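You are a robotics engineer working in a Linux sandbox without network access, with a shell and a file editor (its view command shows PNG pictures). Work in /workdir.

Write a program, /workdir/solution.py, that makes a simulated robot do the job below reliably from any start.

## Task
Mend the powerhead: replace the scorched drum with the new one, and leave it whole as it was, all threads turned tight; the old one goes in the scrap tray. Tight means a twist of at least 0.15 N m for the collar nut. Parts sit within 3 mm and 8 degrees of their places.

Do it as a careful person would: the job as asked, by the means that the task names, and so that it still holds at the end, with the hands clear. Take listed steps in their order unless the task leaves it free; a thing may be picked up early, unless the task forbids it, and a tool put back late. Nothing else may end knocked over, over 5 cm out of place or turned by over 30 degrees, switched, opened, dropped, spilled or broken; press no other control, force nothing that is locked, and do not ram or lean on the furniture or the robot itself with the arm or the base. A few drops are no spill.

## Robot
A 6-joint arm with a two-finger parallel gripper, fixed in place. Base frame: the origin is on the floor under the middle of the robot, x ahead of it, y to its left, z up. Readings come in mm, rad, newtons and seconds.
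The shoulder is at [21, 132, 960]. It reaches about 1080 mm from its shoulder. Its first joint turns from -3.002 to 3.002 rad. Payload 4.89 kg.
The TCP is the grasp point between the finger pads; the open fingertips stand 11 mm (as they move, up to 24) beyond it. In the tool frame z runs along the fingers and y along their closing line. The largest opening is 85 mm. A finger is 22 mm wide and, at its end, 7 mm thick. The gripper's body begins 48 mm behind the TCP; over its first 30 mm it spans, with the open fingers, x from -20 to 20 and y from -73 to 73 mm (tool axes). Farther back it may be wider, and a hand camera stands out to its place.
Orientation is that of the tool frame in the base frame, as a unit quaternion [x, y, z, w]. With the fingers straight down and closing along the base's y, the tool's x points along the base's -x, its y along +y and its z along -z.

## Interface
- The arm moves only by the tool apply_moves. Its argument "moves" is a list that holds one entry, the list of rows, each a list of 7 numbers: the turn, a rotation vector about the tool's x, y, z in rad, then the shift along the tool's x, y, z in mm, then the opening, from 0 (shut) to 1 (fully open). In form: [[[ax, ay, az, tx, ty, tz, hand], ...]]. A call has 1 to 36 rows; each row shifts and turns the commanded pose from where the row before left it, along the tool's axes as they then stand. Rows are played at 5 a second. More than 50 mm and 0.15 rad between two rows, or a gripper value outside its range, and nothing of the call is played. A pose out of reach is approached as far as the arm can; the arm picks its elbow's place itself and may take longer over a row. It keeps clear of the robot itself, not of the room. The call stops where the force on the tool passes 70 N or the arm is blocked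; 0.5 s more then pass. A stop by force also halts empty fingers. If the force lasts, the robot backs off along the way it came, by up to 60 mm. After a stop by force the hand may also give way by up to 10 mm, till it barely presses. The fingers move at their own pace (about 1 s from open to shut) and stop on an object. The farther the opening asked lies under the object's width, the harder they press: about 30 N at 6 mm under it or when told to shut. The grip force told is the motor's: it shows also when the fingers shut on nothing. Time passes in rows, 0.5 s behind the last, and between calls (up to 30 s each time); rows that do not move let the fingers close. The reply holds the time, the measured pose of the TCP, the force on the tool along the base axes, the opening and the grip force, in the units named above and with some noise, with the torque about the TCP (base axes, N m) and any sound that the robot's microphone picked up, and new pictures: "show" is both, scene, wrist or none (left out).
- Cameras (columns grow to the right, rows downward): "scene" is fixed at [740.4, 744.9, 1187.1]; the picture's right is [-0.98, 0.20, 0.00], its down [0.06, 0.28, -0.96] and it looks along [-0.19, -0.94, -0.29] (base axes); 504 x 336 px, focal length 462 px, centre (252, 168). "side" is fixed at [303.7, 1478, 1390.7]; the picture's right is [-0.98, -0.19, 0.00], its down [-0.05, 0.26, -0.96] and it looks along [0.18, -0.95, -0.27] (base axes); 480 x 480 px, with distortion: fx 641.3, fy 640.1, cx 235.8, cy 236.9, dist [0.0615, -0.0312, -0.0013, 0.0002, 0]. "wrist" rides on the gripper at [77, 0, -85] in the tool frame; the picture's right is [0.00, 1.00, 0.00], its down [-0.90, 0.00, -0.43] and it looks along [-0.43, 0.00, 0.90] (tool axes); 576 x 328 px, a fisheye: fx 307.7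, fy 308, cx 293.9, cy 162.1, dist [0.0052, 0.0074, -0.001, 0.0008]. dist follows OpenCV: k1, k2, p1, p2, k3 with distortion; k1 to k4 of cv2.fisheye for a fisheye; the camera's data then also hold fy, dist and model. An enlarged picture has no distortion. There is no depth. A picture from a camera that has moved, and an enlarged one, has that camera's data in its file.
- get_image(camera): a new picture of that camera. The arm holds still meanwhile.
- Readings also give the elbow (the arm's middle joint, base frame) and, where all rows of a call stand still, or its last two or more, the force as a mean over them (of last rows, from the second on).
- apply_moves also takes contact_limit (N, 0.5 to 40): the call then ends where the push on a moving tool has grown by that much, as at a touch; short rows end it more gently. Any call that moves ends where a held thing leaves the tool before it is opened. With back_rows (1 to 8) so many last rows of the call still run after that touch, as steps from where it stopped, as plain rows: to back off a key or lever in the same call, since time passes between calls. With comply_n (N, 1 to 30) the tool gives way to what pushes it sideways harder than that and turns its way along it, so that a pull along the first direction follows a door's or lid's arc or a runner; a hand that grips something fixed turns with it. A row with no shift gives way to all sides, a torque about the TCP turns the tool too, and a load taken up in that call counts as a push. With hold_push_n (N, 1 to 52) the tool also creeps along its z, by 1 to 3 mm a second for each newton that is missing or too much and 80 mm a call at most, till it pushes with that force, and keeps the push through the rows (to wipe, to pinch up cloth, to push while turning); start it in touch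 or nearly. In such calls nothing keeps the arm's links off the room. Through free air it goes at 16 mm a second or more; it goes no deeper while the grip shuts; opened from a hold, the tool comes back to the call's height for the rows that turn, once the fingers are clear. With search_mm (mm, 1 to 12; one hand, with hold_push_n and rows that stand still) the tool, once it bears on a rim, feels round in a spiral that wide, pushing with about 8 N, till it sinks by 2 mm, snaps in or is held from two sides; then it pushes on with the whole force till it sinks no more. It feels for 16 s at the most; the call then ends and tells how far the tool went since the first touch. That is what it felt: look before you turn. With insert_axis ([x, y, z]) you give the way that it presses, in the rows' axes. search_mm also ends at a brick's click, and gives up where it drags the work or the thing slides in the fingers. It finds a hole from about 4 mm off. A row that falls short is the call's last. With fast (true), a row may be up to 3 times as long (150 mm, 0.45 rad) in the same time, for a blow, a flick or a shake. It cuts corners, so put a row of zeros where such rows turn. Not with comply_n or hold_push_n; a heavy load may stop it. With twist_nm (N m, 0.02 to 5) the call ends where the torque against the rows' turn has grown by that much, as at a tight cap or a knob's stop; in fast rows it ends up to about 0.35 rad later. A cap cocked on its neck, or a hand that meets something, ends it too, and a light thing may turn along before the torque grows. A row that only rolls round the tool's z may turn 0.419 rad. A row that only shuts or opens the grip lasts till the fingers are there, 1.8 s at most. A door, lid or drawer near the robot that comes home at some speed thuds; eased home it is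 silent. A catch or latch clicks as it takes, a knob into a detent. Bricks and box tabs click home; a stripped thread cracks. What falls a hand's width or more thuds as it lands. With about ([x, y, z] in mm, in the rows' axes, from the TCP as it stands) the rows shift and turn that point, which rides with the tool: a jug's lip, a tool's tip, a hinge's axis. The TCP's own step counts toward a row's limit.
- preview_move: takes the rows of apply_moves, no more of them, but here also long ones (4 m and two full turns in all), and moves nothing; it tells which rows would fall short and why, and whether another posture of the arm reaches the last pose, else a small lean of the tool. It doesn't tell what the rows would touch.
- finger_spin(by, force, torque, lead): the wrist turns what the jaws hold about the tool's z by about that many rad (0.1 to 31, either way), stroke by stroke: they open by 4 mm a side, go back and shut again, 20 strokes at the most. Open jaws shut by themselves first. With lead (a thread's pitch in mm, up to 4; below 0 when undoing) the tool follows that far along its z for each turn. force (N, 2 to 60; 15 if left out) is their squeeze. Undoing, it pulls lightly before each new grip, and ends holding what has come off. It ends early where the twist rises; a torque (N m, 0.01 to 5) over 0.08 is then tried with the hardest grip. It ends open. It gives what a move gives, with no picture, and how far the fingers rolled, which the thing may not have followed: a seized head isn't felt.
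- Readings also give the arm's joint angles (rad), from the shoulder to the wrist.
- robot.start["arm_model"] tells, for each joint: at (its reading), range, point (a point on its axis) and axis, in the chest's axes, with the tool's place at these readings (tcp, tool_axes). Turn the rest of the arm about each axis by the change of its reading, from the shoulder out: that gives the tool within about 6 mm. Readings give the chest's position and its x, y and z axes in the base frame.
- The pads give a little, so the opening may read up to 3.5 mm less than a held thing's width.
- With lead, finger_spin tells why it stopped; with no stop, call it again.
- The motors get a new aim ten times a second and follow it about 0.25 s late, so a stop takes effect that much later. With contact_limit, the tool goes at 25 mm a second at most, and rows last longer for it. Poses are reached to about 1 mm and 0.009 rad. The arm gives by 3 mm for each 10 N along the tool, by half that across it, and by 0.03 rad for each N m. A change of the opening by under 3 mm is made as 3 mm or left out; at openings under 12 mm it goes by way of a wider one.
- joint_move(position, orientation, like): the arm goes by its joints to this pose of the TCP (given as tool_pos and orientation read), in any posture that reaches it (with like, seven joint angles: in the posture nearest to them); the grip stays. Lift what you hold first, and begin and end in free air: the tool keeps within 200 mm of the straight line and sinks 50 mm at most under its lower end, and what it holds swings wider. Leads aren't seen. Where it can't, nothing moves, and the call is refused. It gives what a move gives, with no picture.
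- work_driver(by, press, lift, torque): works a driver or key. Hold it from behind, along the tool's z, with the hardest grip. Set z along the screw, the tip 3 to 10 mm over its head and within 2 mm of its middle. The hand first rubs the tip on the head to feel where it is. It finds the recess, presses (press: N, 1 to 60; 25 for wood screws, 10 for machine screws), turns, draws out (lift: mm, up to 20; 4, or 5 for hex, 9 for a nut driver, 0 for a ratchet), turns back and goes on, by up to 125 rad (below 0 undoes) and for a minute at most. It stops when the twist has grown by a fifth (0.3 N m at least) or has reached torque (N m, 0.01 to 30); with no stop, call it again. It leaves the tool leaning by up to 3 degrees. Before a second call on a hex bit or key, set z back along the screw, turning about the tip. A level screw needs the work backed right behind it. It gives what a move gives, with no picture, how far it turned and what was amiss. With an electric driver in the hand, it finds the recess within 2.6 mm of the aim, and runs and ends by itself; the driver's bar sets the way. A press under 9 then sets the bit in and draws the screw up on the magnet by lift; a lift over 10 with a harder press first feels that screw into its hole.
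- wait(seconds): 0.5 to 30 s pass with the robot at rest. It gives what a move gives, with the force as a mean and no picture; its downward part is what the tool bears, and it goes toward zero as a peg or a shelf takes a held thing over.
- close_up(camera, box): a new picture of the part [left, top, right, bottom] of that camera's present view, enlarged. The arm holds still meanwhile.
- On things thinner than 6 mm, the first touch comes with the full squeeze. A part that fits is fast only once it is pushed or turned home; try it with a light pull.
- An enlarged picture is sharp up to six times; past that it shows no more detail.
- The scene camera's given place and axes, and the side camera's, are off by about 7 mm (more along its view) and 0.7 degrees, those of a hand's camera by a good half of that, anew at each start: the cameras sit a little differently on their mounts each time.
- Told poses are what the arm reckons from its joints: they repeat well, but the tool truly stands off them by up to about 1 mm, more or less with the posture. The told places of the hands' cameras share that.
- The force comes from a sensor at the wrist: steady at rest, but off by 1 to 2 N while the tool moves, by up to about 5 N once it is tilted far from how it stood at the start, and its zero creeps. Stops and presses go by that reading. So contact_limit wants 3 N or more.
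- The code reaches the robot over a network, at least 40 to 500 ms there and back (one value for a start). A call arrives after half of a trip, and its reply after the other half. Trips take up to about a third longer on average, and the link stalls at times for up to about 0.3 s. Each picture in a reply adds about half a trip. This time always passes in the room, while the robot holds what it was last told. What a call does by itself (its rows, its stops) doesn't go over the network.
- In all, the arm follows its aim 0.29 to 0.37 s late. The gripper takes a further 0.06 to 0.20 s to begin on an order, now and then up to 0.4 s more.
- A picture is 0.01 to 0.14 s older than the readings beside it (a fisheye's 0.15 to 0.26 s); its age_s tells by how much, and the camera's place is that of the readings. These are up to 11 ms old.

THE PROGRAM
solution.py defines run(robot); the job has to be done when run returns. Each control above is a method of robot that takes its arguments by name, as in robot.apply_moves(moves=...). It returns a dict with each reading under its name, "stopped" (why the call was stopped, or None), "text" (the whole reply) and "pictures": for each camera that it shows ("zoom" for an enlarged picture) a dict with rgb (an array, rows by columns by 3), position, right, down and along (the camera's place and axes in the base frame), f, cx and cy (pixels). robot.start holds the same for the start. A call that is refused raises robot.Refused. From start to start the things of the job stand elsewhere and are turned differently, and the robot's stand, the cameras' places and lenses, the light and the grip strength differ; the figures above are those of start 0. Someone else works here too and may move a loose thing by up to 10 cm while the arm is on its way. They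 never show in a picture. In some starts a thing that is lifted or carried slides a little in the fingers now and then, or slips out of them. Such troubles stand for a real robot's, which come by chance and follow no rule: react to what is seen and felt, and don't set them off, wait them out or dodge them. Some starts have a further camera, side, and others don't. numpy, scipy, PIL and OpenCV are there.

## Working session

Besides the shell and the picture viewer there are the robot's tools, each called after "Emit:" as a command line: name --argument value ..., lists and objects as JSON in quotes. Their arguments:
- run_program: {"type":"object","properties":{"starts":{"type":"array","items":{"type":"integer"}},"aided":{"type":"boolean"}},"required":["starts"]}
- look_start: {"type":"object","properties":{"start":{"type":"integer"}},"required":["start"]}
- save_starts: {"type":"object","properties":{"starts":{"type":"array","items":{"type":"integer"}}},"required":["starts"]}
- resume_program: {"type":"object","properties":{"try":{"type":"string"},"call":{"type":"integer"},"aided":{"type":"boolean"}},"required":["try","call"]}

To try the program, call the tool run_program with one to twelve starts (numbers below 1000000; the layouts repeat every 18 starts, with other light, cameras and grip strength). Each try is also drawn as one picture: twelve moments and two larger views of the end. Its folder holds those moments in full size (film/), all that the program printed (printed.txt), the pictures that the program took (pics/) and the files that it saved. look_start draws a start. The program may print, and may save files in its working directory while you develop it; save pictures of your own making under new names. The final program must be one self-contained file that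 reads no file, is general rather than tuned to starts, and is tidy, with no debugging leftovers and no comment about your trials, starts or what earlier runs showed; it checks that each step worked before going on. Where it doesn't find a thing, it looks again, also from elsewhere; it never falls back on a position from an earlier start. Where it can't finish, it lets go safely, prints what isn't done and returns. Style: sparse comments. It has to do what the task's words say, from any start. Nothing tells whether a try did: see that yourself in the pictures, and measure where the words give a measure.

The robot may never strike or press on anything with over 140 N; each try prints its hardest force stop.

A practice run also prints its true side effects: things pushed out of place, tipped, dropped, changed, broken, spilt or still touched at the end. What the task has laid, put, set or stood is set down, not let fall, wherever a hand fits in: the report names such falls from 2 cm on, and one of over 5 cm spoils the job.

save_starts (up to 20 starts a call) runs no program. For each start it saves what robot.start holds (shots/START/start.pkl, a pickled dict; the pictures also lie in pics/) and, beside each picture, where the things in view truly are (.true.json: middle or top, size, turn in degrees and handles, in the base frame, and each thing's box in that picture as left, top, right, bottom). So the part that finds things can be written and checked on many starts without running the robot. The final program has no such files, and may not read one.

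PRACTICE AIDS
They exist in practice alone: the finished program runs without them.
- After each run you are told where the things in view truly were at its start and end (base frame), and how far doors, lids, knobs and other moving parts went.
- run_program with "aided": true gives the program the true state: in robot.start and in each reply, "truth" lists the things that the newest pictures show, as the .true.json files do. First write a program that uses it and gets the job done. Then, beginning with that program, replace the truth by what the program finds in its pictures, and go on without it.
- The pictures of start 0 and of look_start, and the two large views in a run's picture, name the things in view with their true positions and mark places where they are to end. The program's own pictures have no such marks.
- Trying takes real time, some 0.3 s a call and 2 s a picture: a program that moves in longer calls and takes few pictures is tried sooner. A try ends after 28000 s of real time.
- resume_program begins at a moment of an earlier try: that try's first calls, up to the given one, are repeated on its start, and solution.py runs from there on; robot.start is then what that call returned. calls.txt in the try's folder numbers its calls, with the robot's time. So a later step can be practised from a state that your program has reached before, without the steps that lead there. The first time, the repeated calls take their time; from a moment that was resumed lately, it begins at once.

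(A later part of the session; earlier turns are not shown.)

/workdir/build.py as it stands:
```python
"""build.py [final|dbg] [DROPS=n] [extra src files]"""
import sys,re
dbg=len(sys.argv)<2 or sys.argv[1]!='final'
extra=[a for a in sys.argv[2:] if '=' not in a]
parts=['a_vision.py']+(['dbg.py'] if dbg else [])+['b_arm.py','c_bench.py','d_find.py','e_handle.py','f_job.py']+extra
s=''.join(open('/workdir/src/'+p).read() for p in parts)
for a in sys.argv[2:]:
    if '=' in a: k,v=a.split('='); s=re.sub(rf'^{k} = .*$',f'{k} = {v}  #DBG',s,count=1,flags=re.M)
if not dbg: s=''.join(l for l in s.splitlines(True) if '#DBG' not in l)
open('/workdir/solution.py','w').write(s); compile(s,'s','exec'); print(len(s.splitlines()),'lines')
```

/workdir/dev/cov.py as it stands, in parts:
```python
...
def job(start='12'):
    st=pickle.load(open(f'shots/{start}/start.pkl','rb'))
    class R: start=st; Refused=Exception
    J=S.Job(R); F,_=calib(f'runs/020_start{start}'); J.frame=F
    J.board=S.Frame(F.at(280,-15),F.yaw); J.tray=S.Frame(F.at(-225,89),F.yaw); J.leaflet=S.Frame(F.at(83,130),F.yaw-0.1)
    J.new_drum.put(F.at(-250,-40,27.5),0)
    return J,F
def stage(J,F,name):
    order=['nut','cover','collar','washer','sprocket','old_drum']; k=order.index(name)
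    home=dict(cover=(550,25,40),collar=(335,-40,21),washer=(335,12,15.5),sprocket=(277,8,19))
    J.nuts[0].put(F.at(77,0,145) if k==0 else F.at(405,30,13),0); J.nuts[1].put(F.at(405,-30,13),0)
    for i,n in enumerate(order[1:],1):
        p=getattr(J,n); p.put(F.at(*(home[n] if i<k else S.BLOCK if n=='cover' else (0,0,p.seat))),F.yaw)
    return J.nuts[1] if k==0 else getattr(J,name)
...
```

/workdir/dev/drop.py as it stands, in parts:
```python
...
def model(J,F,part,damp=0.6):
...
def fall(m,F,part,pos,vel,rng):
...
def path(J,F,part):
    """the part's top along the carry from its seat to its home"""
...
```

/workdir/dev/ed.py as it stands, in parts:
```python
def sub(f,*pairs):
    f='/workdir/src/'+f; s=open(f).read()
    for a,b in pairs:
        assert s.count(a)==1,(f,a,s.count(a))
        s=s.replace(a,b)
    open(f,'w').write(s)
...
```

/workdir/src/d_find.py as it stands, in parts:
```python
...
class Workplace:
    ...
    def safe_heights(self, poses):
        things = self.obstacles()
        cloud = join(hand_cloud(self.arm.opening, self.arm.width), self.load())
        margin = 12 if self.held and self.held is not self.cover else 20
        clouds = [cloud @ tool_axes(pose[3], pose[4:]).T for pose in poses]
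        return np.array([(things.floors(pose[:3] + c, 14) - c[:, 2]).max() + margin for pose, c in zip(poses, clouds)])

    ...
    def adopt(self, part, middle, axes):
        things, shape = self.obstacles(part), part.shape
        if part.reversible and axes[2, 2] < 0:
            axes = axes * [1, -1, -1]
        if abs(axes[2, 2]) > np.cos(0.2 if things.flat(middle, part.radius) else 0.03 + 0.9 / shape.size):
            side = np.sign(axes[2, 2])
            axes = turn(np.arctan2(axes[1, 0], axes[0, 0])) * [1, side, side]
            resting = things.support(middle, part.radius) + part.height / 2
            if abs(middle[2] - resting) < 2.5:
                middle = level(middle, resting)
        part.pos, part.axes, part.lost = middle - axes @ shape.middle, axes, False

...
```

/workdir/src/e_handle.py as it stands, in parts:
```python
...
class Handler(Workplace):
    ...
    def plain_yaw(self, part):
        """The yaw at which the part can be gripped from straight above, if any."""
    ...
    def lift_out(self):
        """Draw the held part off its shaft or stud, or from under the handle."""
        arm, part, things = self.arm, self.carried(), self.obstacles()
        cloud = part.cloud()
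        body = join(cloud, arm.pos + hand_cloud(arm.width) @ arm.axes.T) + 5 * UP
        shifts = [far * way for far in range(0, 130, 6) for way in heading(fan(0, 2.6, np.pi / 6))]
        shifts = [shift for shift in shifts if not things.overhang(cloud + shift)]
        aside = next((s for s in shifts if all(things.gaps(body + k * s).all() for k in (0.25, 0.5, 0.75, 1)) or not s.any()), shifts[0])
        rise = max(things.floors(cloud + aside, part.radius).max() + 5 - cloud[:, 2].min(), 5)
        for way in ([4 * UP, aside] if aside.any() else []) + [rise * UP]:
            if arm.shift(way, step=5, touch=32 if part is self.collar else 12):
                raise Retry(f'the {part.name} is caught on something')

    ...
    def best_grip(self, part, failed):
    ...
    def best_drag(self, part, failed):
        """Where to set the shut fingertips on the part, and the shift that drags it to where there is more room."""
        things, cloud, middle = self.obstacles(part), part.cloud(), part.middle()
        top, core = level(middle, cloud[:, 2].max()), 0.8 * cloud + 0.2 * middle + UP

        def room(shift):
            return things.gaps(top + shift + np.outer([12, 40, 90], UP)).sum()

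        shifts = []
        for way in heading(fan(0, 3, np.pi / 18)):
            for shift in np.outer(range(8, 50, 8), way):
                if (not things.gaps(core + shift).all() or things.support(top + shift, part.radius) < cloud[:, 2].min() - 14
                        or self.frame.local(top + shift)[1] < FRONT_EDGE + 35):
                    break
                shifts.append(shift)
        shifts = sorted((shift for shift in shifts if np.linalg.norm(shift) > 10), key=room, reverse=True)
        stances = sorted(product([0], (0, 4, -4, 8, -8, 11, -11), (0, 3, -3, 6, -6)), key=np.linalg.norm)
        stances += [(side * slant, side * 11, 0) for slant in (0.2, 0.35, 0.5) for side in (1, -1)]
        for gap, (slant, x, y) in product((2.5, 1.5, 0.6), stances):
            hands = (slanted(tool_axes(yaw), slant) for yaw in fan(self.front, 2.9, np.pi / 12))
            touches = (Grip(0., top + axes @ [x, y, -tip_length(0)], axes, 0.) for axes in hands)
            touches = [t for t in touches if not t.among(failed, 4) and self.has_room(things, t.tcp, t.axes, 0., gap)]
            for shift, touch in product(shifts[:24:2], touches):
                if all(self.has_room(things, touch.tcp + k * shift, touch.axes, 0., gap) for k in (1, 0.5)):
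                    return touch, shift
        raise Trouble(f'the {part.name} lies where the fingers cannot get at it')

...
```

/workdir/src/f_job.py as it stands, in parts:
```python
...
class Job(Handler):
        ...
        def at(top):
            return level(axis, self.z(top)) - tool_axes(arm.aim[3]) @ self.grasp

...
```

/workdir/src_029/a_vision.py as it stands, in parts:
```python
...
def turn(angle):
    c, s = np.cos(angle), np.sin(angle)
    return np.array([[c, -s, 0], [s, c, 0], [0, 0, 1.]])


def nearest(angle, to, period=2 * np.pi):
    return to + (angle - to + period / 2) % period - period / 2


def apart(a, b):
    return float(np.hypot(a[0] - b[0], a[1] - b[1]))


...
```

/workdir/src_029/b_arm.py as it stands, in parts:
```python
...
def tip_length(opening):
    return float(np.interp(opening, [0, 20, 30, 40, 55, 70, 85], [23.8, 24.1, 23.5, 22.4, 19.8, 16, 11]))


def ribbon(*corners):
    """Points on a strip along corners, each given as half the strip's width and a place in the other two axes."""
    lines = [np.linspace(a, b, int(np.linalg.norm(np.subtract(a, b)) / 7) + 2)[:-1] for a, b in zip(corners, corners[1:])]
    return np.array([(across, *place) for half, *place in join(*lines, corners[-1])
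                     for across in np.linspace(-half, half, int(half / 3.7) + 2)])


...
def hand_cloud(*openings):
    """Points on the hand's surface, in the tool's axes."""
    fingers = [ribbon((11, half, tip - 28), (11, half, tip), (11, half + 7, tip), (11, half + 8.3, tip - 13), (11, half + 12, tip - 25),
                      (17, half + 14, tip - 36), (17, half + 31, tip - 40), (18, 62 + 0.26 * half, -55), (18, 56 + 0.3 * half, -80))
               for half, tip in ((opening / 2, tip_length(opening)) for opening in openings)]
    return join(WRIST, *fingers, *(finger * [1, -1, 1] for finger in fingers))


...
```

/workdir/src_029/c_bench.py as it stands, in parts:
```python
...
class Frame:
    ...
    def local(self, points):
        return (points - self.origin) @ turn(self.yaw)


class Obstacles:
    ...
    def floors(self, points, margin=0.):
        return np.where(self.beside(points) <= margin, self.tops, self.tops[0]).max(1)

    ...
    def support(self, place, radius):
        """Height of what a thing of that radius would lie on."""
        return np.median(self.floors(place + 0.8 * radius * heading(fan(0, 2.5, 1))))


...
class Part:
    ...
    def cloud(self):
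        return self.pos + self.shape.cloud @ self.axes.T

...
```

```bash
cd /workdir && sed -n 250,275p runs/030_start38/log.txt | cut -c1-200; echo; grep -n "nudge\|drag<" runs/030_start36/log.txt | head -24 | cut -c1-170; echo;  grep -n "nudge" runs/030_start41/log.txt | cut -c1-170; sed -n 109,135p runs/030_start44/log.txt | grep -v "^  \[" | cut -c1-220
```

```text
  [504] withdraw<run n=3  p=[ 38.6 -20.8 175.1] d=[ 0.3 -0.1 -1. ] yaw=135 f=[-0.52  0.27  0.76] tz=-0.01 w=41.6  
  [506] travel<views_of n=7  p=[-25.3  30.1 181.6] d=[-0.1 -0.1 -0.1] yaw=135 f=[0.11 0.12 0.72] tz=-0.01 w=84.8  
  [508] travel<views_of n=7  p=[ 39.6 -49.8 181.4] d=[ 0.  -0.2  0.1] yaw=135 f=[-0.78 -0.02  0.53] tz=-0.01 w=84.8  
  [511] travel<views_of n=7  p=[105.4  30.2 181.4] d=[-0.8 -0.2  0.1] yaw=135 f=[-0.42 -0.24  0.73] tz=-0.01 w=84.8  
inspect cup washer 57 at [ 39.6 -20.   92.6] s=1.09 c=0.87 [ 43.4 -22.9  86.9] tilt 2 T[ 43.6 -22.5  87.8] y-134 t0 z[805.0, 811.0]
no grip cup washer
  [520] travel<drag n=8  p=[ 43.5 -23.2 140.4] d=[-0.1  0.3 -0.1] yaw=120 f=[-0.01  0.02  0.49] tz=-0.01 w=0.0  
  [522] drag<rescue n=6 [4.0] p=[ 43.9 -22.7 117.4] d=[-0.5 -0.2 -0.1] yaw=120 f=[-0.3  0.1  0.6] tz=-0.01 w=0.0  
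  [525] drag<rescue n=11 [3.0] p=[ 44.1 -22.4 110.7] d=[-0.7 -0.5 -4.4] yaw=120 f=[-0.1  0.   0.8] tz=0.01 w=0.0 stopped in row 9: the force on the tool changed  
  [526] drag<rescue n=2  p=[ 44.1 -22.3 110.7] d=[ 0.  -0.1 -1.5] yaw=120 f=[-0.4  0.1  2.9] tz=0.01 w=0.0  
nudge [ 43.4 -22.9 114.3] [ 39.8 -62.7 114.3] [120.12   0.    -0.     0.  ] [-0.4  0.1  2.9]
  [530] drag<rescue n=14 [15.0] p=[ 40.  -61.6 110.3] d=[ 0.5 -0.6 -1.1] yaw=120 f=[ 0.5 -0.9  6.3] tz=-0.01 w=0.0  
  [531] drag<rescue n=2  p=[ 40.9 -62.8 134.4] d=[-0.4  0.6  0.8] yaw=120 f=[-0.6  0.4  0.4] tz=-0.01 w=0.0  
  [533] travel<views_of n=7  p=[-22.8   7.9 176.2] d=[-0.6 -0.7  0.5] yaw=135 f=[-0.08  0.11  0.7 ] tz=-0.01 w=85.2  {'heard': 'thud, thud, thud'}
  [535] travel<views_of n=7  p=[ 41.  -73.2 176.6] d=[0.6 0.4 0.1] yaw=135 f=[-0.73  0.21  0.62] tz=-0.01 w=85.2  
  [537] travel<views_of n=7  p=[106.8   7.3 187.4] d=[-0.2 -0.1  0.4] yaw=135 f=[-0.34 -0.05  0.55] tz=0.0 w=85.2  
inspect cup washer 60 at [ 41.6 -42.8  87.8] s=0.30 c=0.00 [ 33.3 -23.7 107.2] tilt 116 T[-1372.3  -491.2  -717.2] y-23 t0 z[0.0, 6.0]
  [543] travel<look_from n=7  p=[ 30.2 -39.8 240.2] d=[-0.2 -0.2 -0.2] yaw=135 f=[-0.32  0.42  0.52] tz=-0.02 w=85.2  
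changes 61 (30, -40, 240) [] [] 
  [546] travel<views_of n=10  p=[-91.4 142.6 106.9] d=[-0.6  0.3  0.6] yaw=135 f=[0.32 0.13 0.76] tz=-0.01 w=85.2  
  [548] travel<views_of n=6  p=[-17.1 148.6 136.8] d=[ 0.1 -0.7 -0.3] yaw=135 f=[-0.52  0.06  0.47] tz=-0.01 w=85.2  
  [550] travel<views_of n=7  p=[-81.6 107.8  91. ] d=[-0.4  0.1  0.7] yaw=135 f=[-0.26  0.04  0.55] tz=0.0 w=85.2  
inspect cup washer 64 at [-17.   57.9   2.8] s=0.79 c=0.00 [-48.4  75.   21.6] tilt 92 
  [558] travel<look_from n=14  p=[180.1 -39.8 240.1] d=[-0.1 -0.2 -0.1] yaw=135 f=[-0.73  0.02  0.62] tz=-0.02 w=85.2  
changes 65 (180, -40, 240) [] [] 
  [561] travel<look_from n=12  p=[-120.   -40.9  239.5] d=[0.  0.9 0.5] yaw=135 f=[0.08 0.21 0.57] tz=-0.02 w=85.2  

131:  [328] drag<rescue n=6 [4.0] p=[ 35.8  25.8 123. ] d=[-0.4  0.  -0.2] yaw=164 f=[-0.5  1.2  0.1] tz=0.01 w=0.0  
132:  [330] drag<rescue n=11 [3.0] p=[ 35.7  25.8 122. ] d=[ -0.3   0.  -10.2] yaw=164 f=[-0.3  0.9  0.3] tz=-0.01 w=0.0 stopped in row 3: the force on the tool changed  
133:  [331] drag<rescue n=2  p=[ 35.7  25.8 122. ] d=[ 0.   0.  -1.5] yaw=164 f=[-0.7  0.8  3.1] tz=0.0 w=0.0  
134:nudge [ 35.4  25.8 119.8] [ 44.6  12.7 119.8] [164.76   0.    -0.     0.  ] [-0.7  0.8  3.1]
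135:  [333] drag<rescue n=6 [15.0] p=[ 45.5  12.8 120.6] d=[-0.6 -0.1 -0.1] yaw=164 f=[0.3 0.6 0.5] tz=0.02 w=0.0  
136:  [334] drag<rescue n=2  p=[ 45.6  12.6 146.4] d=[-0.7  0.1  0.1] yaw=164 f=[-0.3  1.   0. ] tz=-0.02 w=0.0  
143:  [359] drag<rescue n=6 [4.0] p=[ 35.1  25.5 123.4] d=[ 0.2  0.4 -0.6] yaw=-15 f=[-0.4  0.5  0.7] tz=0.02 w=0.0  
144:  [360] drag<rescue n=11 [3.0] p=[ 35.2  25.7 122.2] d=[  0.1   0.2 -10.4] yaw=-15 f=[0.3 0.8 0.6] tz=0.0 w=0.0 stopped in row 4: the force on the tool changed  
145:  [362] drag<rescue n=2  p=[ 35.2  25.7 122.2] d=[ 0.   0.  -1.5] yaw=-15 f=[-0.1  0.9  3.1] tz=0.0 w=0.0  
146:nudge [ 35.3  25.9 119.8] [ 44.5  12.8 119.8] [-15.24   0.    -0.     0.  ] [-0.1  0.9  3.1]
147:  [363] drag<rescue n=6 [15.0] p=[ 44.6  12.7 120.3] d=[-0.2  0.   0.4] yaw=-15 f=[0.2 1.1 0.3] tz=0.01 w=0.0  
148:  [365] drag<rescue n=2  p=[ 44.6  12.7 146.4] d=[-0.2  0.   0.3] yaw=-15 f=[-0.1  1.1 -0.3] tz=-0.01 w=0.0  
155:  [392] drag<rescue n=6 [4.0] p=[ 37.6  22.2 123.9] d=[-0.2  0.1 -1.1] yaw=165 f=[-0.2  1.3  0.2] tz=0.01 w=0.0  
156:  [394] drag<rescue n=11 [3.0] p=[ 38.   22.4 119.9] d=[-0.6 -0.1 -8.1] yaw=165 f=[-0.1  0.4  0.2] tz=0.01 w=0.0 stopped in row 6: the force on the tool changed  
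157:  [395] drag<rescue n=2  p=[ 38.   22.4 119.8] d=[ 0.   0.  -1.4] yaw=165 f=[-0.6  0.5  2.3] tz=0.01 w=0.0  
158:nudge [ 37.4  22.3 119.8] [ 44.2   7.8 119.8] [164.76   0.    -0.     0.  ] [-0.6  0.5  2.3]
159:  [397] drag<rescue n=6 [15.0] p=[ 45.1   8.1 119.5] d=[-0.3 -0.2 -1.1] yaw=165 f=[-0.7 -2.2  2.6] tz=-0.01 w=0.0  
160:  [398] drag<rescue n=2  p=[ 44.6   7.2 143.9] d=[0.2 0.7 0.5] yaw=165 f=[-0.1  1.2 -0.5] tz=-0.01 w=0.0  
241:  [528] drag<rescue n=6 [4.0] p=[ 42.4   9.2 134.1] d=[ 0.3  0.2 -0.3] yaw=135 f=[0.2 0.3 0.2] tz=0.01 w=0.0  
242:  [531] drag<rescue n=11 [3.0] p=[ 42.2   9.6 125.3] d=[ 0.5 -0.2 -2.5] yaw=135 f=[0.3 1.4 0.3] tz=0.0 w=0.0 stopped in row 11: the force on the tool changed 
243:  [532] drag<rescue n=2  p=[ 42.4  10.  125.2] d=[-0.2 -0.4 -1.4] yaw=135 f=[2.9 2.2 1.7] tz=0.01 w=0.0  
244:nudge [ 42.7   9.4 130.8] [ 44.2  -6.6 130.8] [134.76   0.    -0.     0.  ] [2.9 2.2 1.7]
245:  [534] drag<rescue n=6 [15.0] p=[ 43.6  -6.  124.9] d=[ 0.  -0.3 -1.1] yaw=135 f=[2.9 1.6 3.3] tz=0.03 w=0.0  
246:  [535] drag<rescue n=2  p=[ 44.1  -7.1 149.7] d=[-0.5  0.8  0.1] yaw=135 f=[ 0.3  0.5 -0.3] tz=-0.01 w=0.0  

127:nudge [ 46.4  12.1 119.8] [ 42.2  27.5 119.8] [44.83  0.   -0.    0.  ] [-0.1  0.2  3.4]
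139:nudge [ 41.1  24.4 119.8] [ 45.2   9.  119.8] [-15.17   0.    -0.     0.  ] [-0.1  0.5  3. ]
151:nudge [ 46.9  14.3 122.2] [ 42.7  29.7 122.2] [134.83  20.32  20.2   -0.  ] [0.1 0.1 2.8]
163:nudge [ 41.8  27.  119.8] [ 46.   11.5 119.8] [44.83  0.   -0.    0.  ] [-0.3  0.2  4.5]
175:nudge [ 44.2  12.1 119.8] [ 42.8  28.  119.8] [239.83   0.    -0.     0.  ] [0.1 0.  4.8]
187:nudge [ 44.8   8.5 119.8] [ 43.3  24.4 119.8] [164.83   0.    -0.     0.  ] [ 0.  -0.3  3.1]
===== crevice retaining collar 2.34
spot retaining collar #28: [  0.3  -0.6 128. ] yaw=-134.8 s=0.73 T[ -0.4   0.1 121.8] y-135 t0 z[837.0, 848.0]
hold [ 0.34 -0.34 18.25] 18.0
gripped retaining collar #29: [  0.1  -0.2 128. ] yaw=-134.8 s=0.46 T[ -0.4   0.1 121.8] y-135 t0 z[837.0, 848.0]
hold [-0.01 -0.07 18.25] 18.0
inspect retaining collar 32 at [-32.7  34.6  90.2] s=0.30 c=0.18 [-28.3  32.2 102.3] tilt 78 T[-35.7  17.2  92.8] y101 t90 z[802.0, 825.0]
changes 33 (-20, 120, 300) [[-38.0, 15.0], [88.0, 70.0], [54.0, 200.0], [-145.0, 337.0], [-15.0, 202.0], [124.0, 196.0], [-84.0, 204.0]] [0.57 0.26 0.24 0.21 0.2  0.17 0.16] T[-35.7  17.2  92.8] y101 t90 z[802.0, 825.0]
inspect retaining collar 36 at [63.5 63.5 84.3] s=0.30 c=0.69 [69.9 98.9 76.8] tilt 72 T[-35.7  17.2  92.8] y101 t90 z[802.0, 825.0]
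```

```bash
cd /workdir && cat dev/drop.py | head -80; cat dev/cov2.py | head -50
```

```text
"""my own rough physics: rest poses of parts let fall along the carry path"""
import sys; sys.path.insert(0,'/workdir/dev')
from cov import *
import mujoco
def geoms(frame,F,blocks):
    out=''
    for u0,u1,v0,v1,z0,z1,r in blocks:
        c=F.local(frame.at((u0+u1)/2,(v0+v1)/2,(z0+z1)/2))/1000; yaw=frame.yaw-F.yaw
        if z1-z0<=0: continue
        if u0==u1 and v0==v1: out+=f'<geom type="cylinder" size="{r/1e3} {(z1-z0)/2e3}" pos="{c[0]} {c[1]} {c[2]}"/>'
        else: out+=f'<geom type="box" size="{((u1-u0)/2+r)/1e3} {((v1-v0)/2+r)/1e3} {(z1-z0)/2e3}" pos="{c[0]} {c[1]} {c[2]}" euler="0 0 {np.degrees(yaw)}"/>'
    return out
def model(J,F,part,damp=0.6):
    w=geoms(F,F,[(-450,800,-112,450,-30,0,0)]+S.POWERHEAD_BLOCKS[1:])+geoms(J.board,F,S.BOARD_BLOCKS)+geoms(J.tray,F,S.TRAY_BLOCKS)
    a=np.arctan(S.LEAFLET_SLOPE); c=F.local(J.leaflet.at(0,150*np.sin(a)+3,150*np.cos(a)))/1e3
    w+=f'<geom type="box" size="0.21 0.002 0.16" pos="{c[0]} {c[1]} {c[2]}" quat="{" ".join(map(str,np.roll((S.Rot.from_euler("z",J.leaflet.yaw-F.yaw)*S.Rot.from_euler("x",-a)).as_quat(),1)))}"/>'
    for p in J.known(part): w+=geoms(p.blocks()[0],F,p.blocks()[1])
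    meshes=g=''
    for k,(c,t,b) in enumerate(part.shape.solid):
        if len(c)>6: g+=f'<geom type="cylinder" size="{np.hypot(*c[0])/1e3} {(t-b)/2e3}" pos="0 0 {(t+b)/2e3}" density="5000"/>'
        else:
            meshes+=f'<mesh name="m{k}" vertex="{" ".join(str(x/1e3) for p in c for z in (t,b) for x in (*p,z))}"/>'; g+=f'<geom type="mesh" mesh="m{k}" density="5000"/>'
    return mujoco.MjModel.from_xml_string(f'<mujoco><option timestep="0.001" cone="elliptic"/><default><geom solref="0.004 {damp}" friction="0.6 0.005 0.00006" condim="6"/></default><asset>{meshes}</asset><worldbody>{w}<body><freejoint/>{g}</body></worldbody></mujoco>')
def fall(m,F,part,pos,vel,rng):
    d=mujoco.MjData(m); d.qpos[:3]=pos/1e3; d.qpos[3:]=np.roll(S.Rot.from_rotvec([*rng.normal(0,.08,2),rng.uniform(-3,3)]).as_quat(),1)
    d.qvel[:3]=vel/1e3; d.qvel[3:]=rng.normal(0,1.5,3)
    for k in range(40):
        mujoco.mj_step(m,d,100)
        if d.qpos[2]<-0.05: return None
        if k>2 and np.abs(d.qvel).max()<0.01: break
    ax=S.turn(F.yaw)@S.Rot.from_quat(np.roll(d.qpos[3:],-1)).as_matrix()
    return F.at(*d.qpos[:3]*1e3)+ax@part.shape.middle,ax
def path(J,F,part):
    """the part's top along the carry from its seat to its home"""
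    home={'collar nut':(405,-30,13),'retaining collar':(335,12,21),'cup washer':(405,35,5.5),'rim sprocket':(277,8,19)}[part.name]
    seat=(125,0,144) if part.name=='collar nut' else (0,0,126.3)
    a=J.arm; J.held=part; J.frame.yaw=S.nearest(F.yaw,np.pi*1.25); a.opening=0.; a.width=J.grasp_width=part.width
    J.grasp=np.array([0,0,S.tip_length(part.width)-part.depth]); J.grasp_axes=np.diag([1.,-1,-1])
    a.aim=np.array([*F.at(*seat[:2],seat[2]+part.height+10+J.grasp[2]),J.front,0,0,0]); out=[a.aim]
    a.follow=lambda poses,**k: out.extend(poses)
    J.travel(F.at(*home[:2],home[2]+12+J.grasp[2]),J.front); J.held=None
    return np.array([F.local(p[:3])-[0,0,J.grasp[2]] for p in out])
def sample(name,n,seed=0,damp=0.6):
    J,F=job(); part=stage(J,F,name); P=path(J,F,part); m=model(J,F,part,damp); rng=np.random.default_rng(seed)
    s=np.r_[0,np.cumsum(np.linalg.norm(np.diff(P,axis=0),axis=1))]; out=[]
    for k in range(n):
        t=rng.uniform(0,s[-1]); p,q=(np.array([np.interp(x,s,c) for c in P.T]) for x in (t,t+1))
        out.append((p,fall(m,F,part,p,(q-p)*175*rng.choice([-1,1]),rng)))
    return J,F,part,P,out
if __name__=='__main__':
    for name in ('nut','collar','washer','sprocket'):
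        for damp in (1,.5,.25):
            J,F,part,P,out=sample(name,150,0,damp)
            d=np.array([S.apart(F.local(r[0]),p) for p,r in out if r]); t=np.array([np.degrees(np.arccos(r[1][2,2])) for p,r in out if r])
            print(name,damp,'off',sum(r is None for p,r in out),'dist',np.percentile(d,[25,50,75,95]),'tilt',np.histogram(t,[0,5,70,110,175,181])[0])
        print(P.T)
import sys; sys.path.insert(0,'/workdir/dev')
from drop import *
def one(a):
    name,seed,n=a
    J,F,part,P,out=sample(name,n,seed,0.6); R=[]
    for p,r in out:
        if r is None: R.append((name,'off',p,None,0)); continue
        part.lost=False; J.adopt(part,*r); l=(*F.local(r[0]).round().astype(int).tolist(),f't{np.degrees(np.arccos(r[1][2,2])):.0f}'); t=time.time(); res=''
        for k in range(4):
            if J.plain_yaw(part) is not None: res+='plain'; break
            g=J.best_grip(part,[])
            if g: res+='face' if g.cost>20.5 and g.width==part.height else 'grip'; break
            try: tcp,ax,sh=J.best_drag(part)
            except S.Trouble: res+='STUCK'; break
            part.pos=part.pos+sh; res+='drag '
        R.append((name,res,p,l,time.time()-t))
    return R
if __name__=='__main__':
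    from collections import Counter
    with Pool(2) as p: R=sum(p.map(one,[(n,s,int(sys.argv[1])//2) for n in sys.argv[2:] for s in range(2)],1),[])
    for n in sys.argv[2:]:
        r=[x for x in R if x[0]==n]; print(n,dict(Counter(x[1] for x in r)),'t mean/max',round(np.mean([x[4] for x in r]),1),round(max(x[4] for x in r)))
        print('   ',[(x[1],x[3] or x[2].round().tolist()) for x in r if x[1] not in('plain','grip','face')])
```

```bash
cd /workdir && python3 - <<'E'
import sys; sys.path.insert(0,'dev')
from ed import *
sub('b_arm.py',("""    fingers = [ribbon((11, half, tip - 28), (11, half, tip), (11, half + 7, tip), (11, half + 8.3, tip - 13), (11, half + 12, tip - 25),
                      (17, half + 14, tip - 36), (17, half + 31, tip - 40), (18, 62 + 0.26 * half, -55), (18, 56 + 0.3 * half, -80))
               for half, tip in ((opening / 2, tip_length(opening)) for opening in openings)]
""","""    fingers = [ribbon((11, half, tip - 28), (11, half, tip), (11, half + 7, tip), (11, half + 7.5, tip - 5.5), (7, half + 10, tip - 5.5),
                      (7, half + 10, tip - 13), (11, half + 12, tip - 25), (17, half + 14, tip - 36), (17, half + 31, tip - 40),
                      (18, 62 + 0.26 * half, -55), (18, 56 + 0.3 * half, -80))
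               for half, tip in ((opening / 2, tip_length(opening)) for opening in openings)]
"""))
sub('e_handle.py',("things.floors(cloud + aside, part.radius).max()","things.floors(cloud + aside, 18).max()"),
("things.support(top + shift, part.radius) < cloud[:, 2].min() - 14","things.floors((top + shift)[None], -5)[0] < cloud[:, 2].min() - 12"))
sub('d_find.py',("axes = turn(np.arctan2(axes[1, 0], axes[0, 0])) * [1, side, side]","axes = turn(np.arctan2(axes[1, 0], axes[0, 0]) if part.period else self.frame.yaw) * [1, side, side]"))
E
python3 build.py dbg; cat > dev/cov3.py <<'E'
import sys; sys.path.insert(0,'/workdir/dev')
from drop import *
def chain(J,F,part):
    res=''; pos=part.pos.copy()
    for k in range(4):
        if J.plain_yaw(part) is not None: res+='plain'; break
        g=J.best_grip(part,[])
        if g: res+='grip'; break
        try: t,sh=J.best_drag(part,[])
        except S.Trouble: res+='STUCK'; break
        part.pos=part.pos+sh; res+='drag '
    part.pos=pos; return res
def one(a):
    name,seed=a; rng=np.random.default_rng(seed)
    J,F=job(); part=stage(J,F,name); P=path(J,F,part); m=model(J,F,part,0.6)
    u=rng.uniform(0,70); p=np.array([u,0,np.interp(u,P[1:,0],P[1:,2])])
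    r=fall(m,F,part,p,np.array([175.*rng.choice([-1,1]),0,0]),rng)
    if r is None: return name,'off'
    part.lost=False; J.adopt(part,*r); l=(*F.local(r[0]).round().astype(int).tolist(),f't{np.degrees(np.arccos(r[1][2,2])):.0f}')
    if l[2]>103 or l[2]<80: return name,'elsewhere'
    a=chain(J,F,part); b=''
    if a not in('plain','grip'):
        for q in (J.washer,J.sprocket,J.old_drum): q.lost=q is not part
        b=chain(J,F,part)
    return name,l,a,'| off:',b
if __name__=='__main__':
    with Pool(2) as p: R=p.map(one,[(n,s) for n in sys.argv[2:] for s in range(int(sys.argv[1]))],1)
    from collections import Counter
    print(Counter(r for r in R if len(r)==2))
    for r in R:
        if len(r)>2: print(*r)
E
time python3 dev/cov3.py 40 collar washer
```

```text
1783 lines
Counter({('washer', 'elsewhere'): 11, ('collar', 'elsewhere'): 7, ('collar', 'off'): 7})
collar (29, 29, 94, 't90') drag drag drag grip | off: drag drag grip
collar (35, 30, 94, 't90') drag drag drag drag  | off: drag grip
collar (42, 23, 94, 't90') drag grip | off: drag grip
collar (45, -10, 90, 't180') drag plain | off: plain
collar (45, 0, 90, 't180') plain | off: 
collar (31, -28, 94, 't90') grip | off: 
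collar (45, -1, 90, 't0') plain | off: 
collar (47, 28, 94, 't90') drag drag drag grip | off: drag drag grip
collar (32, 29, 90, 't0') STUCK | off: drag grip
collar (35, 27, 95, 't41') drag drag grip | off: drag drag grip
collar (40, 16, 94, 't90') drag grip | off: grip
collar (46, -4, 90, 't180') plain | off: 
collar (52, -10, 94, 't90') drag grip | off: grip
collar (46, -12, 90, 't180') drag plain | off: plain
collar (48, -20, 94, 't90') drag grip | off: grip
collar (37, -37, 94, 't90') grip | off: 
collar (49, 0, 90, 't180') grip | off: 
collar (45, -6, 90, 't0') drag plain | off: plain
collar (49, -7, 90, 't0') grip | off: 
collar (43, -2, 94, 't90') drag grip | off: grip
collar (44, 0, 90, 't0') STUCK | off: plain
collar (37, -28, 90, 't0') drag plain | off: grip
collar (43, 13, 90, 't0') drag drag drag drag  | off: plain
collar (-38, 31, 94, 't90') drag drag drag drag  | off: drag drag grip
collar (48, -12, 90, 't0') drag plain | off: grip
collar (49, 8, 94, 't90') drag grip | off: grip
washer (41, -4, 99, 't127') grip | off: 
washer (41, 0, 99, 't125') grip | off: 
washer (50, 24, 99, 't58') drag drag drag drag  | off: drag drag grip
washer (-40, -25, 100, 't70') grip | off: 
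washer (48, 25, 98, 't128') drag grip | off: drag grip
washer (47, 1, 98, 't131') grip | off: 
washer (43, -1, 98, 't132') grip | off: 
washer (42, -1, 99, 't128') grip | off: 
washer (48, 13, 99, 't128') grip | off: 
washer (47, -37, 88, 't180') grip | off: 
washer (42, 0, 99, 't52') grip | off: 
washer (51, -7, 99, 't121') grip | off: 
washer (43, 12, 97, 't135') drag drag grip | off: grip
washer (43, -7, 98, 't132') grip | off: 
washer (39, 0, 100, 't117') grip | off: 
washer (52, -9, 100, 't116') grip | off: 
washer (52, 1, 100, 't67') grip | off: 
washer (37, -7, 100, 't90') grip | off: 
washer (39, -1, 100, 't62') grip | off: 
washer (51, -3, 99, 't121') grip | off: 
washer (53, -8, 100, 't112') grip | off: 
washer (42, -10, 98, 't48') grip | off: 
washer (42, 0, 99, 't128') grip | off: 
washer (50, 7, 99, 't125') grip | off: 
washer (53, -7, 100, 't109') grip | off: 
washer (49, 0, 99, 't127') grip | off: 
washer (42, -4, 98, 't52') grip | off: 
washer (52, -7, 100, 't115') grip | off: 
washer (40, -9, 99, 't126') grip | off: 
real	3m30.942s
user	6m56.623s
sys	0m0.192s
```

```bash
cd /workdir && cat > dev/route.py <<'E'
import sys; sys.path.insert(0,'/workdir/dev')
from drop import *
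from scipy.ndimage import maximum_filter1d
from collections import Counter
HOME={'retaining collar':(335,12,21),'cup washer':(405,35,5.5),'rim sprocket':(277,8,19)}
def path2(J,F,part,via):
    home=HOME[part.name]; a=J.arm; J.held=part; J.frame.yaw=S.nearest(F.yaw,np.pi*1.25); a.opening=0.; a.width=J.grasp_width=part.width
    J.grasp=np.array([0,0,S.tip_length(part.width)-part.depth]); J.grasp_axes=np.diag([1.,-1,-1])
    pts=[np.array([*F.at(0,0,126.3+part.height+8+J.grasp[2]),J.front,0,0,0])]+[np.array([*F.at(*v,0),J.front,0,0,0]) for v in via]+[np.array([*F.at(*home[:2],home[2]+12+J.grasp[2]),J.front,0,0,0])]
    way=np.vstack([np.linspace(p,q,int(S.apart(p,q)/25)+2)[:-1] for p,q in zip(pts,pts[1:])]+[pts[-1]])
    need=maximum_filter1d(J.safe_heights(way),3); need[[0,-1]]=np.maximum(need,way[:,2])[[0,-1]]
    way[:,2]=np.minimum(np.maximum.accumulate(need),np.maximum.accumulate(need[::-1])[::-1]); J.held=None
    return np.array([F.local(p[:3])-[0,0,J.grasp[2]] for p in way])
def where(l):
    u,v,z=l
    if -58<u<147 and -55<v<46 and z>80: return 'top' if z>104 else 'ledge' if v<-26 else 'CREV'
    if z>60: return 'fins'
    if -100<u<175 and v>0: return 'behind'
    if -100<u<175: return 'front'
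    return 'open'
def one(a):
    name,via,n,plan=a
    J,F=job(); part=stage(J,F,name); P=path2(J,F,part,via); m=model(J,F,part,0.6); rng=np.random.default_rng(1)
    s=np.r_[0,np.cumsum(np.linalg.norm(np.diff(P,axis=0),axis=1))]; C=Counter(); bad=[]
    for k in range(n):
        t=rng.uniform(0,s[-1]); p,q=(np.array([np.interp(x,s,c) for c in P.T]) for x in (t,t+1))
        r=fall(m,F,part,p,(q-p)*175*rng.choice([-1,1]),rng)
        w='OFF' if r is None else where(F.local(r[0]))
        if plan and r is not None and w!='open':
            part.lost=False; J.adopt(part,*r)
            if J.plain_yaw(part) is None and J.best_grip(part,[]) is None: w+='-nogrip'; bad.append((*F.local(r[0]).round().astype(int).tolist(),round(np.degrees(np.arccos(r[1][2,2])))))
        C[w]+=1
    return f'{name} {via} len {s[-1]:.0f} {dict(sorted(C.items()))} {bad}\n   z {P[:,2].round().astype(int).tolist()}'
if __name__=='__main__':
    with Pool(2) as p:
        for r in p.imap(one,[(nm,via,int(sys.argv[1]),int(sys.argv[2])) for nm in sys.argv[4:] for via in eval(sys.argv[3])]): print(r,flush=True)
E
time python3 dev/route.py 300 0 "[[],[(10,72),(165,85)],[(20,70)],[(0,70),(100,105),(190,80)]]" collar washer sprocket
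```

```text
collar [] len 409 {'CREV': 40, 'OFF': 3, 'behind': 6, 'front': 3, 'ledge': 3, 'open': 201, 'top': 44} []
   z [149, 162, 167, 167, 167, 167, 167, 167, 125, 105, 51, 41, 41, 33, 33]
collar [(10, 72), (165, 85)] len 455 {'CREV': 5, 'OFF': 1, 'behind': 85, 'fins': 64, 'front': 1, 'open': 129, 'top': 15} []
   z [149, 149, 149, 129, 108, 108, 108, 108, 103, 79, 79, 79, 79, 62, 41, 41, 36, 33, 33]
collar [(20, 70)] len 443 {'CREV': 3, 'OFF': 2, 'behind': 66, 'fins': 44, 'open': 167, 'top': 18} []
   z [149, 149, 149, 129, 129, 129, 129, 129, 129, 129, 124, 84, 51, 41, 41, 33, 33]
collar [(0, 70), (100, 105), (190, 80)] len 469 {'CREV': 2, 'OFF': 1, 'behind': 120, 'fins': 39, 'front': 1, 'open': 122, 'top': 15} []
   z [149, 149, 149, 129, 124, 108, 103, 103, 103, 98, 65, 65, 65, 65, 51, 41, 41, 33, 33, 33]
washer [] len 480 {'CREV': 24, 'OFF': 2, 'behind': 13, 'ledge': 1, 'open': 208, 'top': 52} []
   z [144, 162, 162, 162, 162, 162, 162, 162, 142, 115, 55, 36, 36, 31, 31, 31, 31, 31]
washer [(10, 72), (165, 85)] len 519 {'OFF': 1, 'behind': 58, 'fins': 57, 'ledge': 1, 'open': 164, 'top': 19} []
   z [144, 144, 144, 124, 124, 124, 103, 103, 103, 103, 103, 66, 64, 45, 31, 31, 31, 31, 31, 31, 31]
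washer [(20, 70)] len 510 {'CREV': 1, 'OFF': 2, 'behind': 43, 'fins': 54, 'ledge': 1, 'open': 181, 'top': 18} []
   z [144, 144, 144, 124, 124, 124, 124, 124, 124, 124, 124, 85, 55, 36, 36, 31, 31, 31, 31, 31]
washer [(0, 70), (100, 105), (190, 80)] len 531 {'behind': 97, 'fins': 37, 'front': 1, 'ledge': 1, 'open': 147, 'top': 17} []
   z [144, 144, 144, 131, 124, 103, 98, 98, 98, 98, 64, 64, 64, 64, 45, 31, 31, 31, 31, 31, 31, 31]
sprocket [] len 357 {'CREV': 28, 'OFF': 4, 'behind': 31, 'fins': 2, 'front': 6, 'open': 158, 'top': 71} []
   z [147, 165, 165, 165, 165, 165, 165, 165, 164, 125, 86, 39, 39]
sprocket [(10, 72), (165, 85)] len 410 {'OFF': 1, 'behind': 90, 'fins': 65, 'ledge': 1, 'open': 120, 'top': 23} []
   z [147, 147, 147, 127, 127, 127, 127, 106, 106, 106, 106, 105, 105, 86, 48, 39, 39]
sprocket [(20, 70)] len 394 {'OFF': 2, 'behind': 72, 'fins': 56, 'ledge': 1, 'open': 137, 'top': 32} []
   z [147, 147, 147, 127, 127, 127, 127, 127, 127, 127, 127, 124, 86, 39, 39]
sprocket [(0, 70), (100, 105), (190, 80)] len 430 {'OFF': 3, 'behind': 123, 'fins': 46, 'open': 104, 'top': 24} []
   z [147, 147, 147, 127, 127, 127, 106, 101, 101, 101, 73, 73, 73, 73, 73, 39, 39, 39]
real	0m25.595s
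user	0m48.692s
sys	0m0.123s
```

```bash
cd /workdir && time timeout 570 python3 dev/route.py 110 1 "[[],[(10,72),(165,85)]]" collar washer | grep -v "^   z"
```

```text
collar [] len 409 {'CREV': 1, 'CREV-nogrip': 15, 'behind': 1, 'ledge': 1, 'open': 77, 'top': 15} [(39, -10, 94, 90), (39, 20, 90, 0), (48, -15, 90, 0), (50, 22, 94, 90), (47, 22, 94, 90), (42, 5, 94, 90), (44, 10, 90, 0), (41, 30, 94, 90), (52, 11, 94, 90), (45, -24, 90, 0), (42, 27, 94, 90), (42, 10, 90, 180), (39, 18, 90, 0), (48, -11, 94, 90), (48, 9, 90, 180)]
collar [(10, 72), (165, 85)] len 455 {'CREV-nogrip': 3, 'behind': 18, 'behind-nogrip': 13, 'fins': 23, 'open': 48, 'top': 5} [(140, 82, 5, 0), (125, 98, 9, 90), (-61, 139, 9, 90), (124, 115, 9, 90), (97, 89, 5, 0), (95, 114, 9, 90), (-47, 137, 9, 90), (47, 16, 90, 0), (152, 114, 9, 90), (67, 99, 9, 90), (36, 32, 94, 90), (-73, 139, 9, 90), (97, 86, 5, 0), (37, 27, 90, 180), (90, 123, 8, 20), (108, 86, 5, 0)]
washer [] len 480 {'CREV': 4, 'CREV-nogrip': 2, 'OFF': 1, 'behind': 6, 'open': 77, 'top': 20} [(47, 25, 98, 49), (40, 25, 97, 39)]
washer [(10, 72), (165, 85)] len 519 {'behind': 5, 'behind-nogrip': 16, 'fins': 19, 'open': 62, 'top': 8} [(111, 91, 3, 180), (95, 109, 3, 0), (117, 112, 3, 0), (126, 91, 3, 180), (119, 92, 3, 180), (110, 118, 7, 17), (114, 105, 15, 90), (102, 114, 3, 180), (96, 108, 3, 180), (93, 104, 3, 0), (130, 103, 3, 180), (93, 115, 3, 180), (129, 96, 3, 180), (93, 108, 3, 180), (90, 100, 3, 0), (99, 89, 3, 180)]
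real	3m0.016s
user	5m30.790s
sys	0m0.128s
```

```bash
cd /workdir && python3 build.py dbg DROPS=3 "ONLY='drum'"
```

```text
1783 lines
```

Emit:
run_program --starts '[37,40,43,46,49,52]' --aided true

```text
start 37: the program ran to its end; ended at 980 s after 427 calls; force stops 0; side effects: none; picture: runs/031_start37/film.png
truly, at the start (base frame, mm): new drum middle [741.0, -234.0, 734.0], turned 43.0 degrees; clutch cover middle [586.0, -453.0, 846.0], turned -135.0 degrees; collar nut middle [564.0, -475.0, 859.0], turned -135.0 degrees; collar nut middle [531.0, -509.0, 859.0], turned -135.0 degrees; scorched drum middle [619.0, -420.0, 821.0], turned -135.0 degrees; scrap tray top [842.0, -325.0, 724.0], turned -135.0 degrees
truly, at the end (base frame, mm): new drum middle [619.0, -421.0, 821.0], turned -77.0 degrees; clutch cover middle [587.0, -453.0, 846.0], turned -135.0 degrees; collar nut middle [564.0, -475.0, 859.0], turned -58.0 degrees; collar nut middle [531.0, -509.0, 859.0], turned -64.0 degrees; scorched drum middle [845.0, -322.0, 738.0], turned 45.0 degrees; scrap tray top [845.0, -322.0, 724.0], turned -134.0 degrees; scrap tray middle [845.0, -322.0, 734.0], turned -134.0 degrees; clutch leaflet middle [834.0, -604.0, 853.0], turned -136.0 degrees
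Done: the new drum is fitted, both nuts are tight, and the scorched drum is in the tray.

start 40: the program ran to its end; ended at 899 s after 424 calls; force stops 0; side effects: none; picture: runs/031_start40/film.png
truly, at the start (base frame, mm): new drum middle [890.0, -171.0, 734.0], turned -103.0 degrees; rim sprocket middle [725.0, -385.0, 829.0], turned -135.0 degrees; clutch cover middle [692.0, -418.0, 846.0], turned -135.0 degrees; collar nut middle [670.0, -440.0, 859.0], turned -135.0 degrees; collar nut middle [636.0, -474.0, 859.0], turned -135.0 degrees; scorched drum middle [725.0, -385.0, 821.0], turned -135.0 degrees; scrap tray top [948.0, -290.0, 724.0], turned -135.0 degrees
truly, at the end (base frame, mm): new drum middle [725.0, -385.0, 821.0], turned -75.0 degrees; rim sprocket middle [724.0, -386.0, 829.0], turned -135.0 degrees; clutch cover middle [693.0, -419.0, 846.0], turned -135.0 degrees; collar nut middle [670.0, -440.0, 859.0], turned -48.0 degrees; collar nut middle [636.0, -474.0, 859.0], turned -54.0 degrees; scorched drum middle [949.0, -277.0, 738.0], turned 45.0 degrees; scrap tray top [956.0, -281.0, 724.0], turned -133.0 degrees; scrap tray middle [956.0, -281.0, 734.0], turned -133.0 degrees
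Done: the new drum is fitted, both nuts are tight, and the scorched drum is in the tray.

start 43: the program ran to its end; ended at 991 s after 439 calls; force stops 0; side effects: none; picture: runs/031_start43/film.png
truly, at the start (base frame, mm): new drum middle [720.0, -212.0, 734.0], turned 108.0 degrees; clutch cover middle [586.0, -453.0, 846.0], turned -135.0 degrees; collar nut middle [564.0, -475.0, 859.0], turned -135.0 degrees; collar nut middle [531.0, -509.0, 859.0], turned -135.0 degrees; scorched drum middle [619.0, -420.0, 821.0], turned -135.0 degrees; scrap tray top [842.0, -325.0, 724.0], turned -135.0 degrees
truly, at the end (base frame, mm): new drum middle [619.0, -420.0, 821.0], turned 105.0 degrees; clutch cover middle [586.0, -454.0, 846.0], turned -135.0 degrees; collar nut middle [564.0, -475.0, 859.0], turned -59.0 degrees; collar nut middle [531.0, -509.0, 859.0], turned -64.0 degrees; scorched drum middle [845.0, -324.0, 738.0], turned -75.0 degrees; scrap tray top [844.0, -325.0, 724.0], turned -135.0 degrees; scrap tray middle [844.0, -325.0, 734.0], turned -135.0 degrees
Done: the new drum is fitted, both nuts are tight, and the scorched drum is in the tray.

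start 46: the program ran to its end; ended at 973 s after 465 calls; force stops 0; side effects: none; picture: runs/031_start46/film.png
truly, at the start (base frame, mm): new drum middle [715.0, -130.0, 734.0], turned -179.0 degrees; clutch cover middle [586.0, -312.0, 846.0], turned -135.0 degrees; collar nut middle [564.0, -334.0, 859.0], turned -135.0 degrees; collar nut middle [530.0, -367.0, 859.0], turned -135.0 degrees; scorched drum middle [619.0, -279.0, 821.0], turned -135.0 degrees; scrap tray top [842.0, -184.0, 724.0], turned -135.0 degrees
truly, at the end (base frame, mm): new drum middle [619.0, -279.0, 821.0], turned -74.0 degrees; clutch cover middle [587.0, -311.0, 846.0], turned -135.0 degrees; collar nut middle [564.0, -334.0, 859.0], turned -47.0 degrees; collar nut middle [530.0, -367.0, 859.0], turned -57.0 degrees; scorched drum middle [844.0, -181.0, 738.0], turned -75.0 degrees; scrap tray top [844.0, -181.0, 724.0], turned -136.0 degrees; scrap tray middle [844.0, -181.0, 734.0], turned -136.0 degrees
Done: the new drum is fitted, both nuts are tight, and the scorched drum is in the tray.

start 49: the program ran to its end; ended at 930 s after 394 calls; force stops 0; side effects: none; picture: runs/031_start49/film.png
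truly, at the start (base frame, mm): new drum middle [786.0, -270.0, 734.0], turned -129.0 degrees; rim sprocket middle [654.0, -456.0, 829.0], turned -135.0 degrees; clutch cover middle [622.0, -488.0, 846.0], turned -135.0 degrees; collar nut middle [600.0, -510.0, 859.0], turned -135.0 degrees; collar nut middle [566.0, -544.0, 859.0], turned -135.0 degrees; scorched drum middle [654.0, -456.0, 821.0], turned -135.0 degrees; scrap tray top [877.0, -360.0, 724.0], turned -135.0 degrees
truly, at the end (base frame, mm): new drum middle [654.0, -456.0, 821.0], turned -132.0 degrees; rim sprocket middle [654.0, -456.0, 829.0], turned -132.0 degrees; clutch cover middle [621.0, -489.0, 846.0], turned -135.0 degrees; collar nut middle [600.0, -510.0, 859.0], turned -57.0 degrees; collar nut middle [566.0, -544.0, 859.0], turned -62.0 degrees; scorched drum middle [876.0, -359.0, 738.0], turned -135.0 degrees; scrap tray top [877.0, -360.0, 724.0], turned -135.0 degrees; scrap tray middle [877.0, -360.0, 734.0], turned -135.0 degrees; clutch leaflet middle [864.0, -649.0, 853.0], turned -136.0 degrees
Done: the new drum is fitted, both nuts are tight, and the scorched drum is in the tray.

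start 52: the program ran to its end; ended at 422 s after 183 calls; force stops 0; side effects: none; picture: runs/031_start52/film.png
truly, at the start (base frame, mm): new drum middle [810.0, -125.0, 734.0], turned -148.0 degrees; clutch cover middle [622.0, -418.0, 846.0], turned -135.0 degrees; collar nut middle [600.0, -440.0, 859.0], turned -135.0 degrees; collar nut middle [566.0, -474.0, 859.0], turned -135.0 degrees; scorched drum middle [654.0, -385.0, 821.0], turned -135.0 degrees; scrap tray top [877.0, -290.0, 724.0], turned -135.0 degrees
truly, at the end (base frame, mm): new drum middle [810.0, -125.0, 734.0], turned -148.0 degrees; rim sprocket middle [465.0, -585.0, 734.0], turned -135.0 degrees; cup washer middle [395.0, -698.0, 723.0], turned -135.0 degrees; clutch cover middle [280.0, -795.0, 740.0], turned -135.0 degrees; collar nut middle [388.0, -591.0, 736.0], turned 165.0 degrees; collar nut middle [351.0, -653.0, 726.0], turned 164.0 degrees; scorched drum middle [900.0, -273.0, 738.0], turned 134.0 degrees; scrap tray top [879.0, -287.0, 724.0], turned -135.0 degrees; scrap tray middle [879.0, -287.0, 734.0], turned -135.0 degrees; clutch leaflet middle [742.0, -615.0, 853.0], turned -152.0 degrees
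Stopped: there is no room to set the scorched drum down. Not done: put the scorched drum in the tray; fit the new drum; fit the rim sprocket; fit the cup washer; push on the retaining collar; fit the cover; tighten the inner collar nut; tighten the outer collar nut; check the scrap tray
```

```bash
cd /workdir; python3 dev/dr.py 031 37 40 43 46 49 52
```

```text
##### 37
L161 put the scorched drum in the tray  RETRY(ed out of the fingers [-158. 60.9 114.8] ) insp#38(-129,75,13 t2/0 e1 s0.78) insp#41(-129,75,13 t1/0 e1 s0.87)
L206 fit the new drum  RETRY(ed out of the fingers [-72.3 -15.7 182. ] ) .insp#55(-191,-78,13 t178/180 e1 s1.17) R135 U90/45 FAIL(fingers 67.2) insp#58(-276,-47,34 t90/90 e1 s0.76) R-30 U0/-30
##### 40
L156 put the scorched drum in the tray  RETRY(ed out of the fingers [-132.5 45.7 128.7] ) insp#38(-109,116,13 t2/0 e2 s0.88) insp#41(-109,116,13 t1/0 e2 s1.12) R-14 U0/-14 FAIL(fingers 0.0) .insp#48(-126,97,13 t1/0 e1 s1.06) RETRY(ed out of the fingers [-270.3 -39.6 240.2] ) insp#54(-268,-31,30 t2/0 e2 s0.98)
##### 43
L161 put the scorched drum in the tray  RETRY(ed out of the fingers [-124.2 47.6 143.4] ) .insp#42(-238,105,16 t179/180 e2 s1.47) R135 U90/45 FAIL(fingers 67.2) .insp#49(-385,-82,13 t1/0 e2 s1.09) RETRY(ed out of the fingers [-329.4 -22.1 68.6] ) .insp#58(-385,-78,13 t1/0 e2 s1.13)
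##### 46
L160 put the scorched drum in the tray  RETRY(ed out of the fingers [-204.2 79.2 111. ] ) .insp#42(-118,145,13 t1/0 e1 s0.89) RETRY(ed out of the fingers [-226.2 88.3 112.8] ) insp#47(-220,85,17 t1/0 e1 s1.06)
L220 fit the new drum  RETRY(ed out of the fingers [-44.4 -7.9 180.4] ) .insp#61(-153,-59,7 t179/180 e2 s1.23) R135 U90/45 RETRY(ed out of the fingers [-98.1 -18.8 161.4] ) ..insp#73(-187,-38,13 t1/0 e1 s0.96)
##### 49
L159 put the scorched drum in the tray  RETRY(ed out of the fingers [-225.1 92.3 111.6] ) insp#38(-189,80,31 t25/25 e1 s1.05) R-14 U0/-14
##### 52
L159 put the scorched drum in the tray  RETRY(ed out of the fingers [-124.1 48.3 144.5] ) .insp#42(-254,94,16 t180/180 e2 s1.54) R135 U90/45 STOP there is no room to set the scorched drum down 
```

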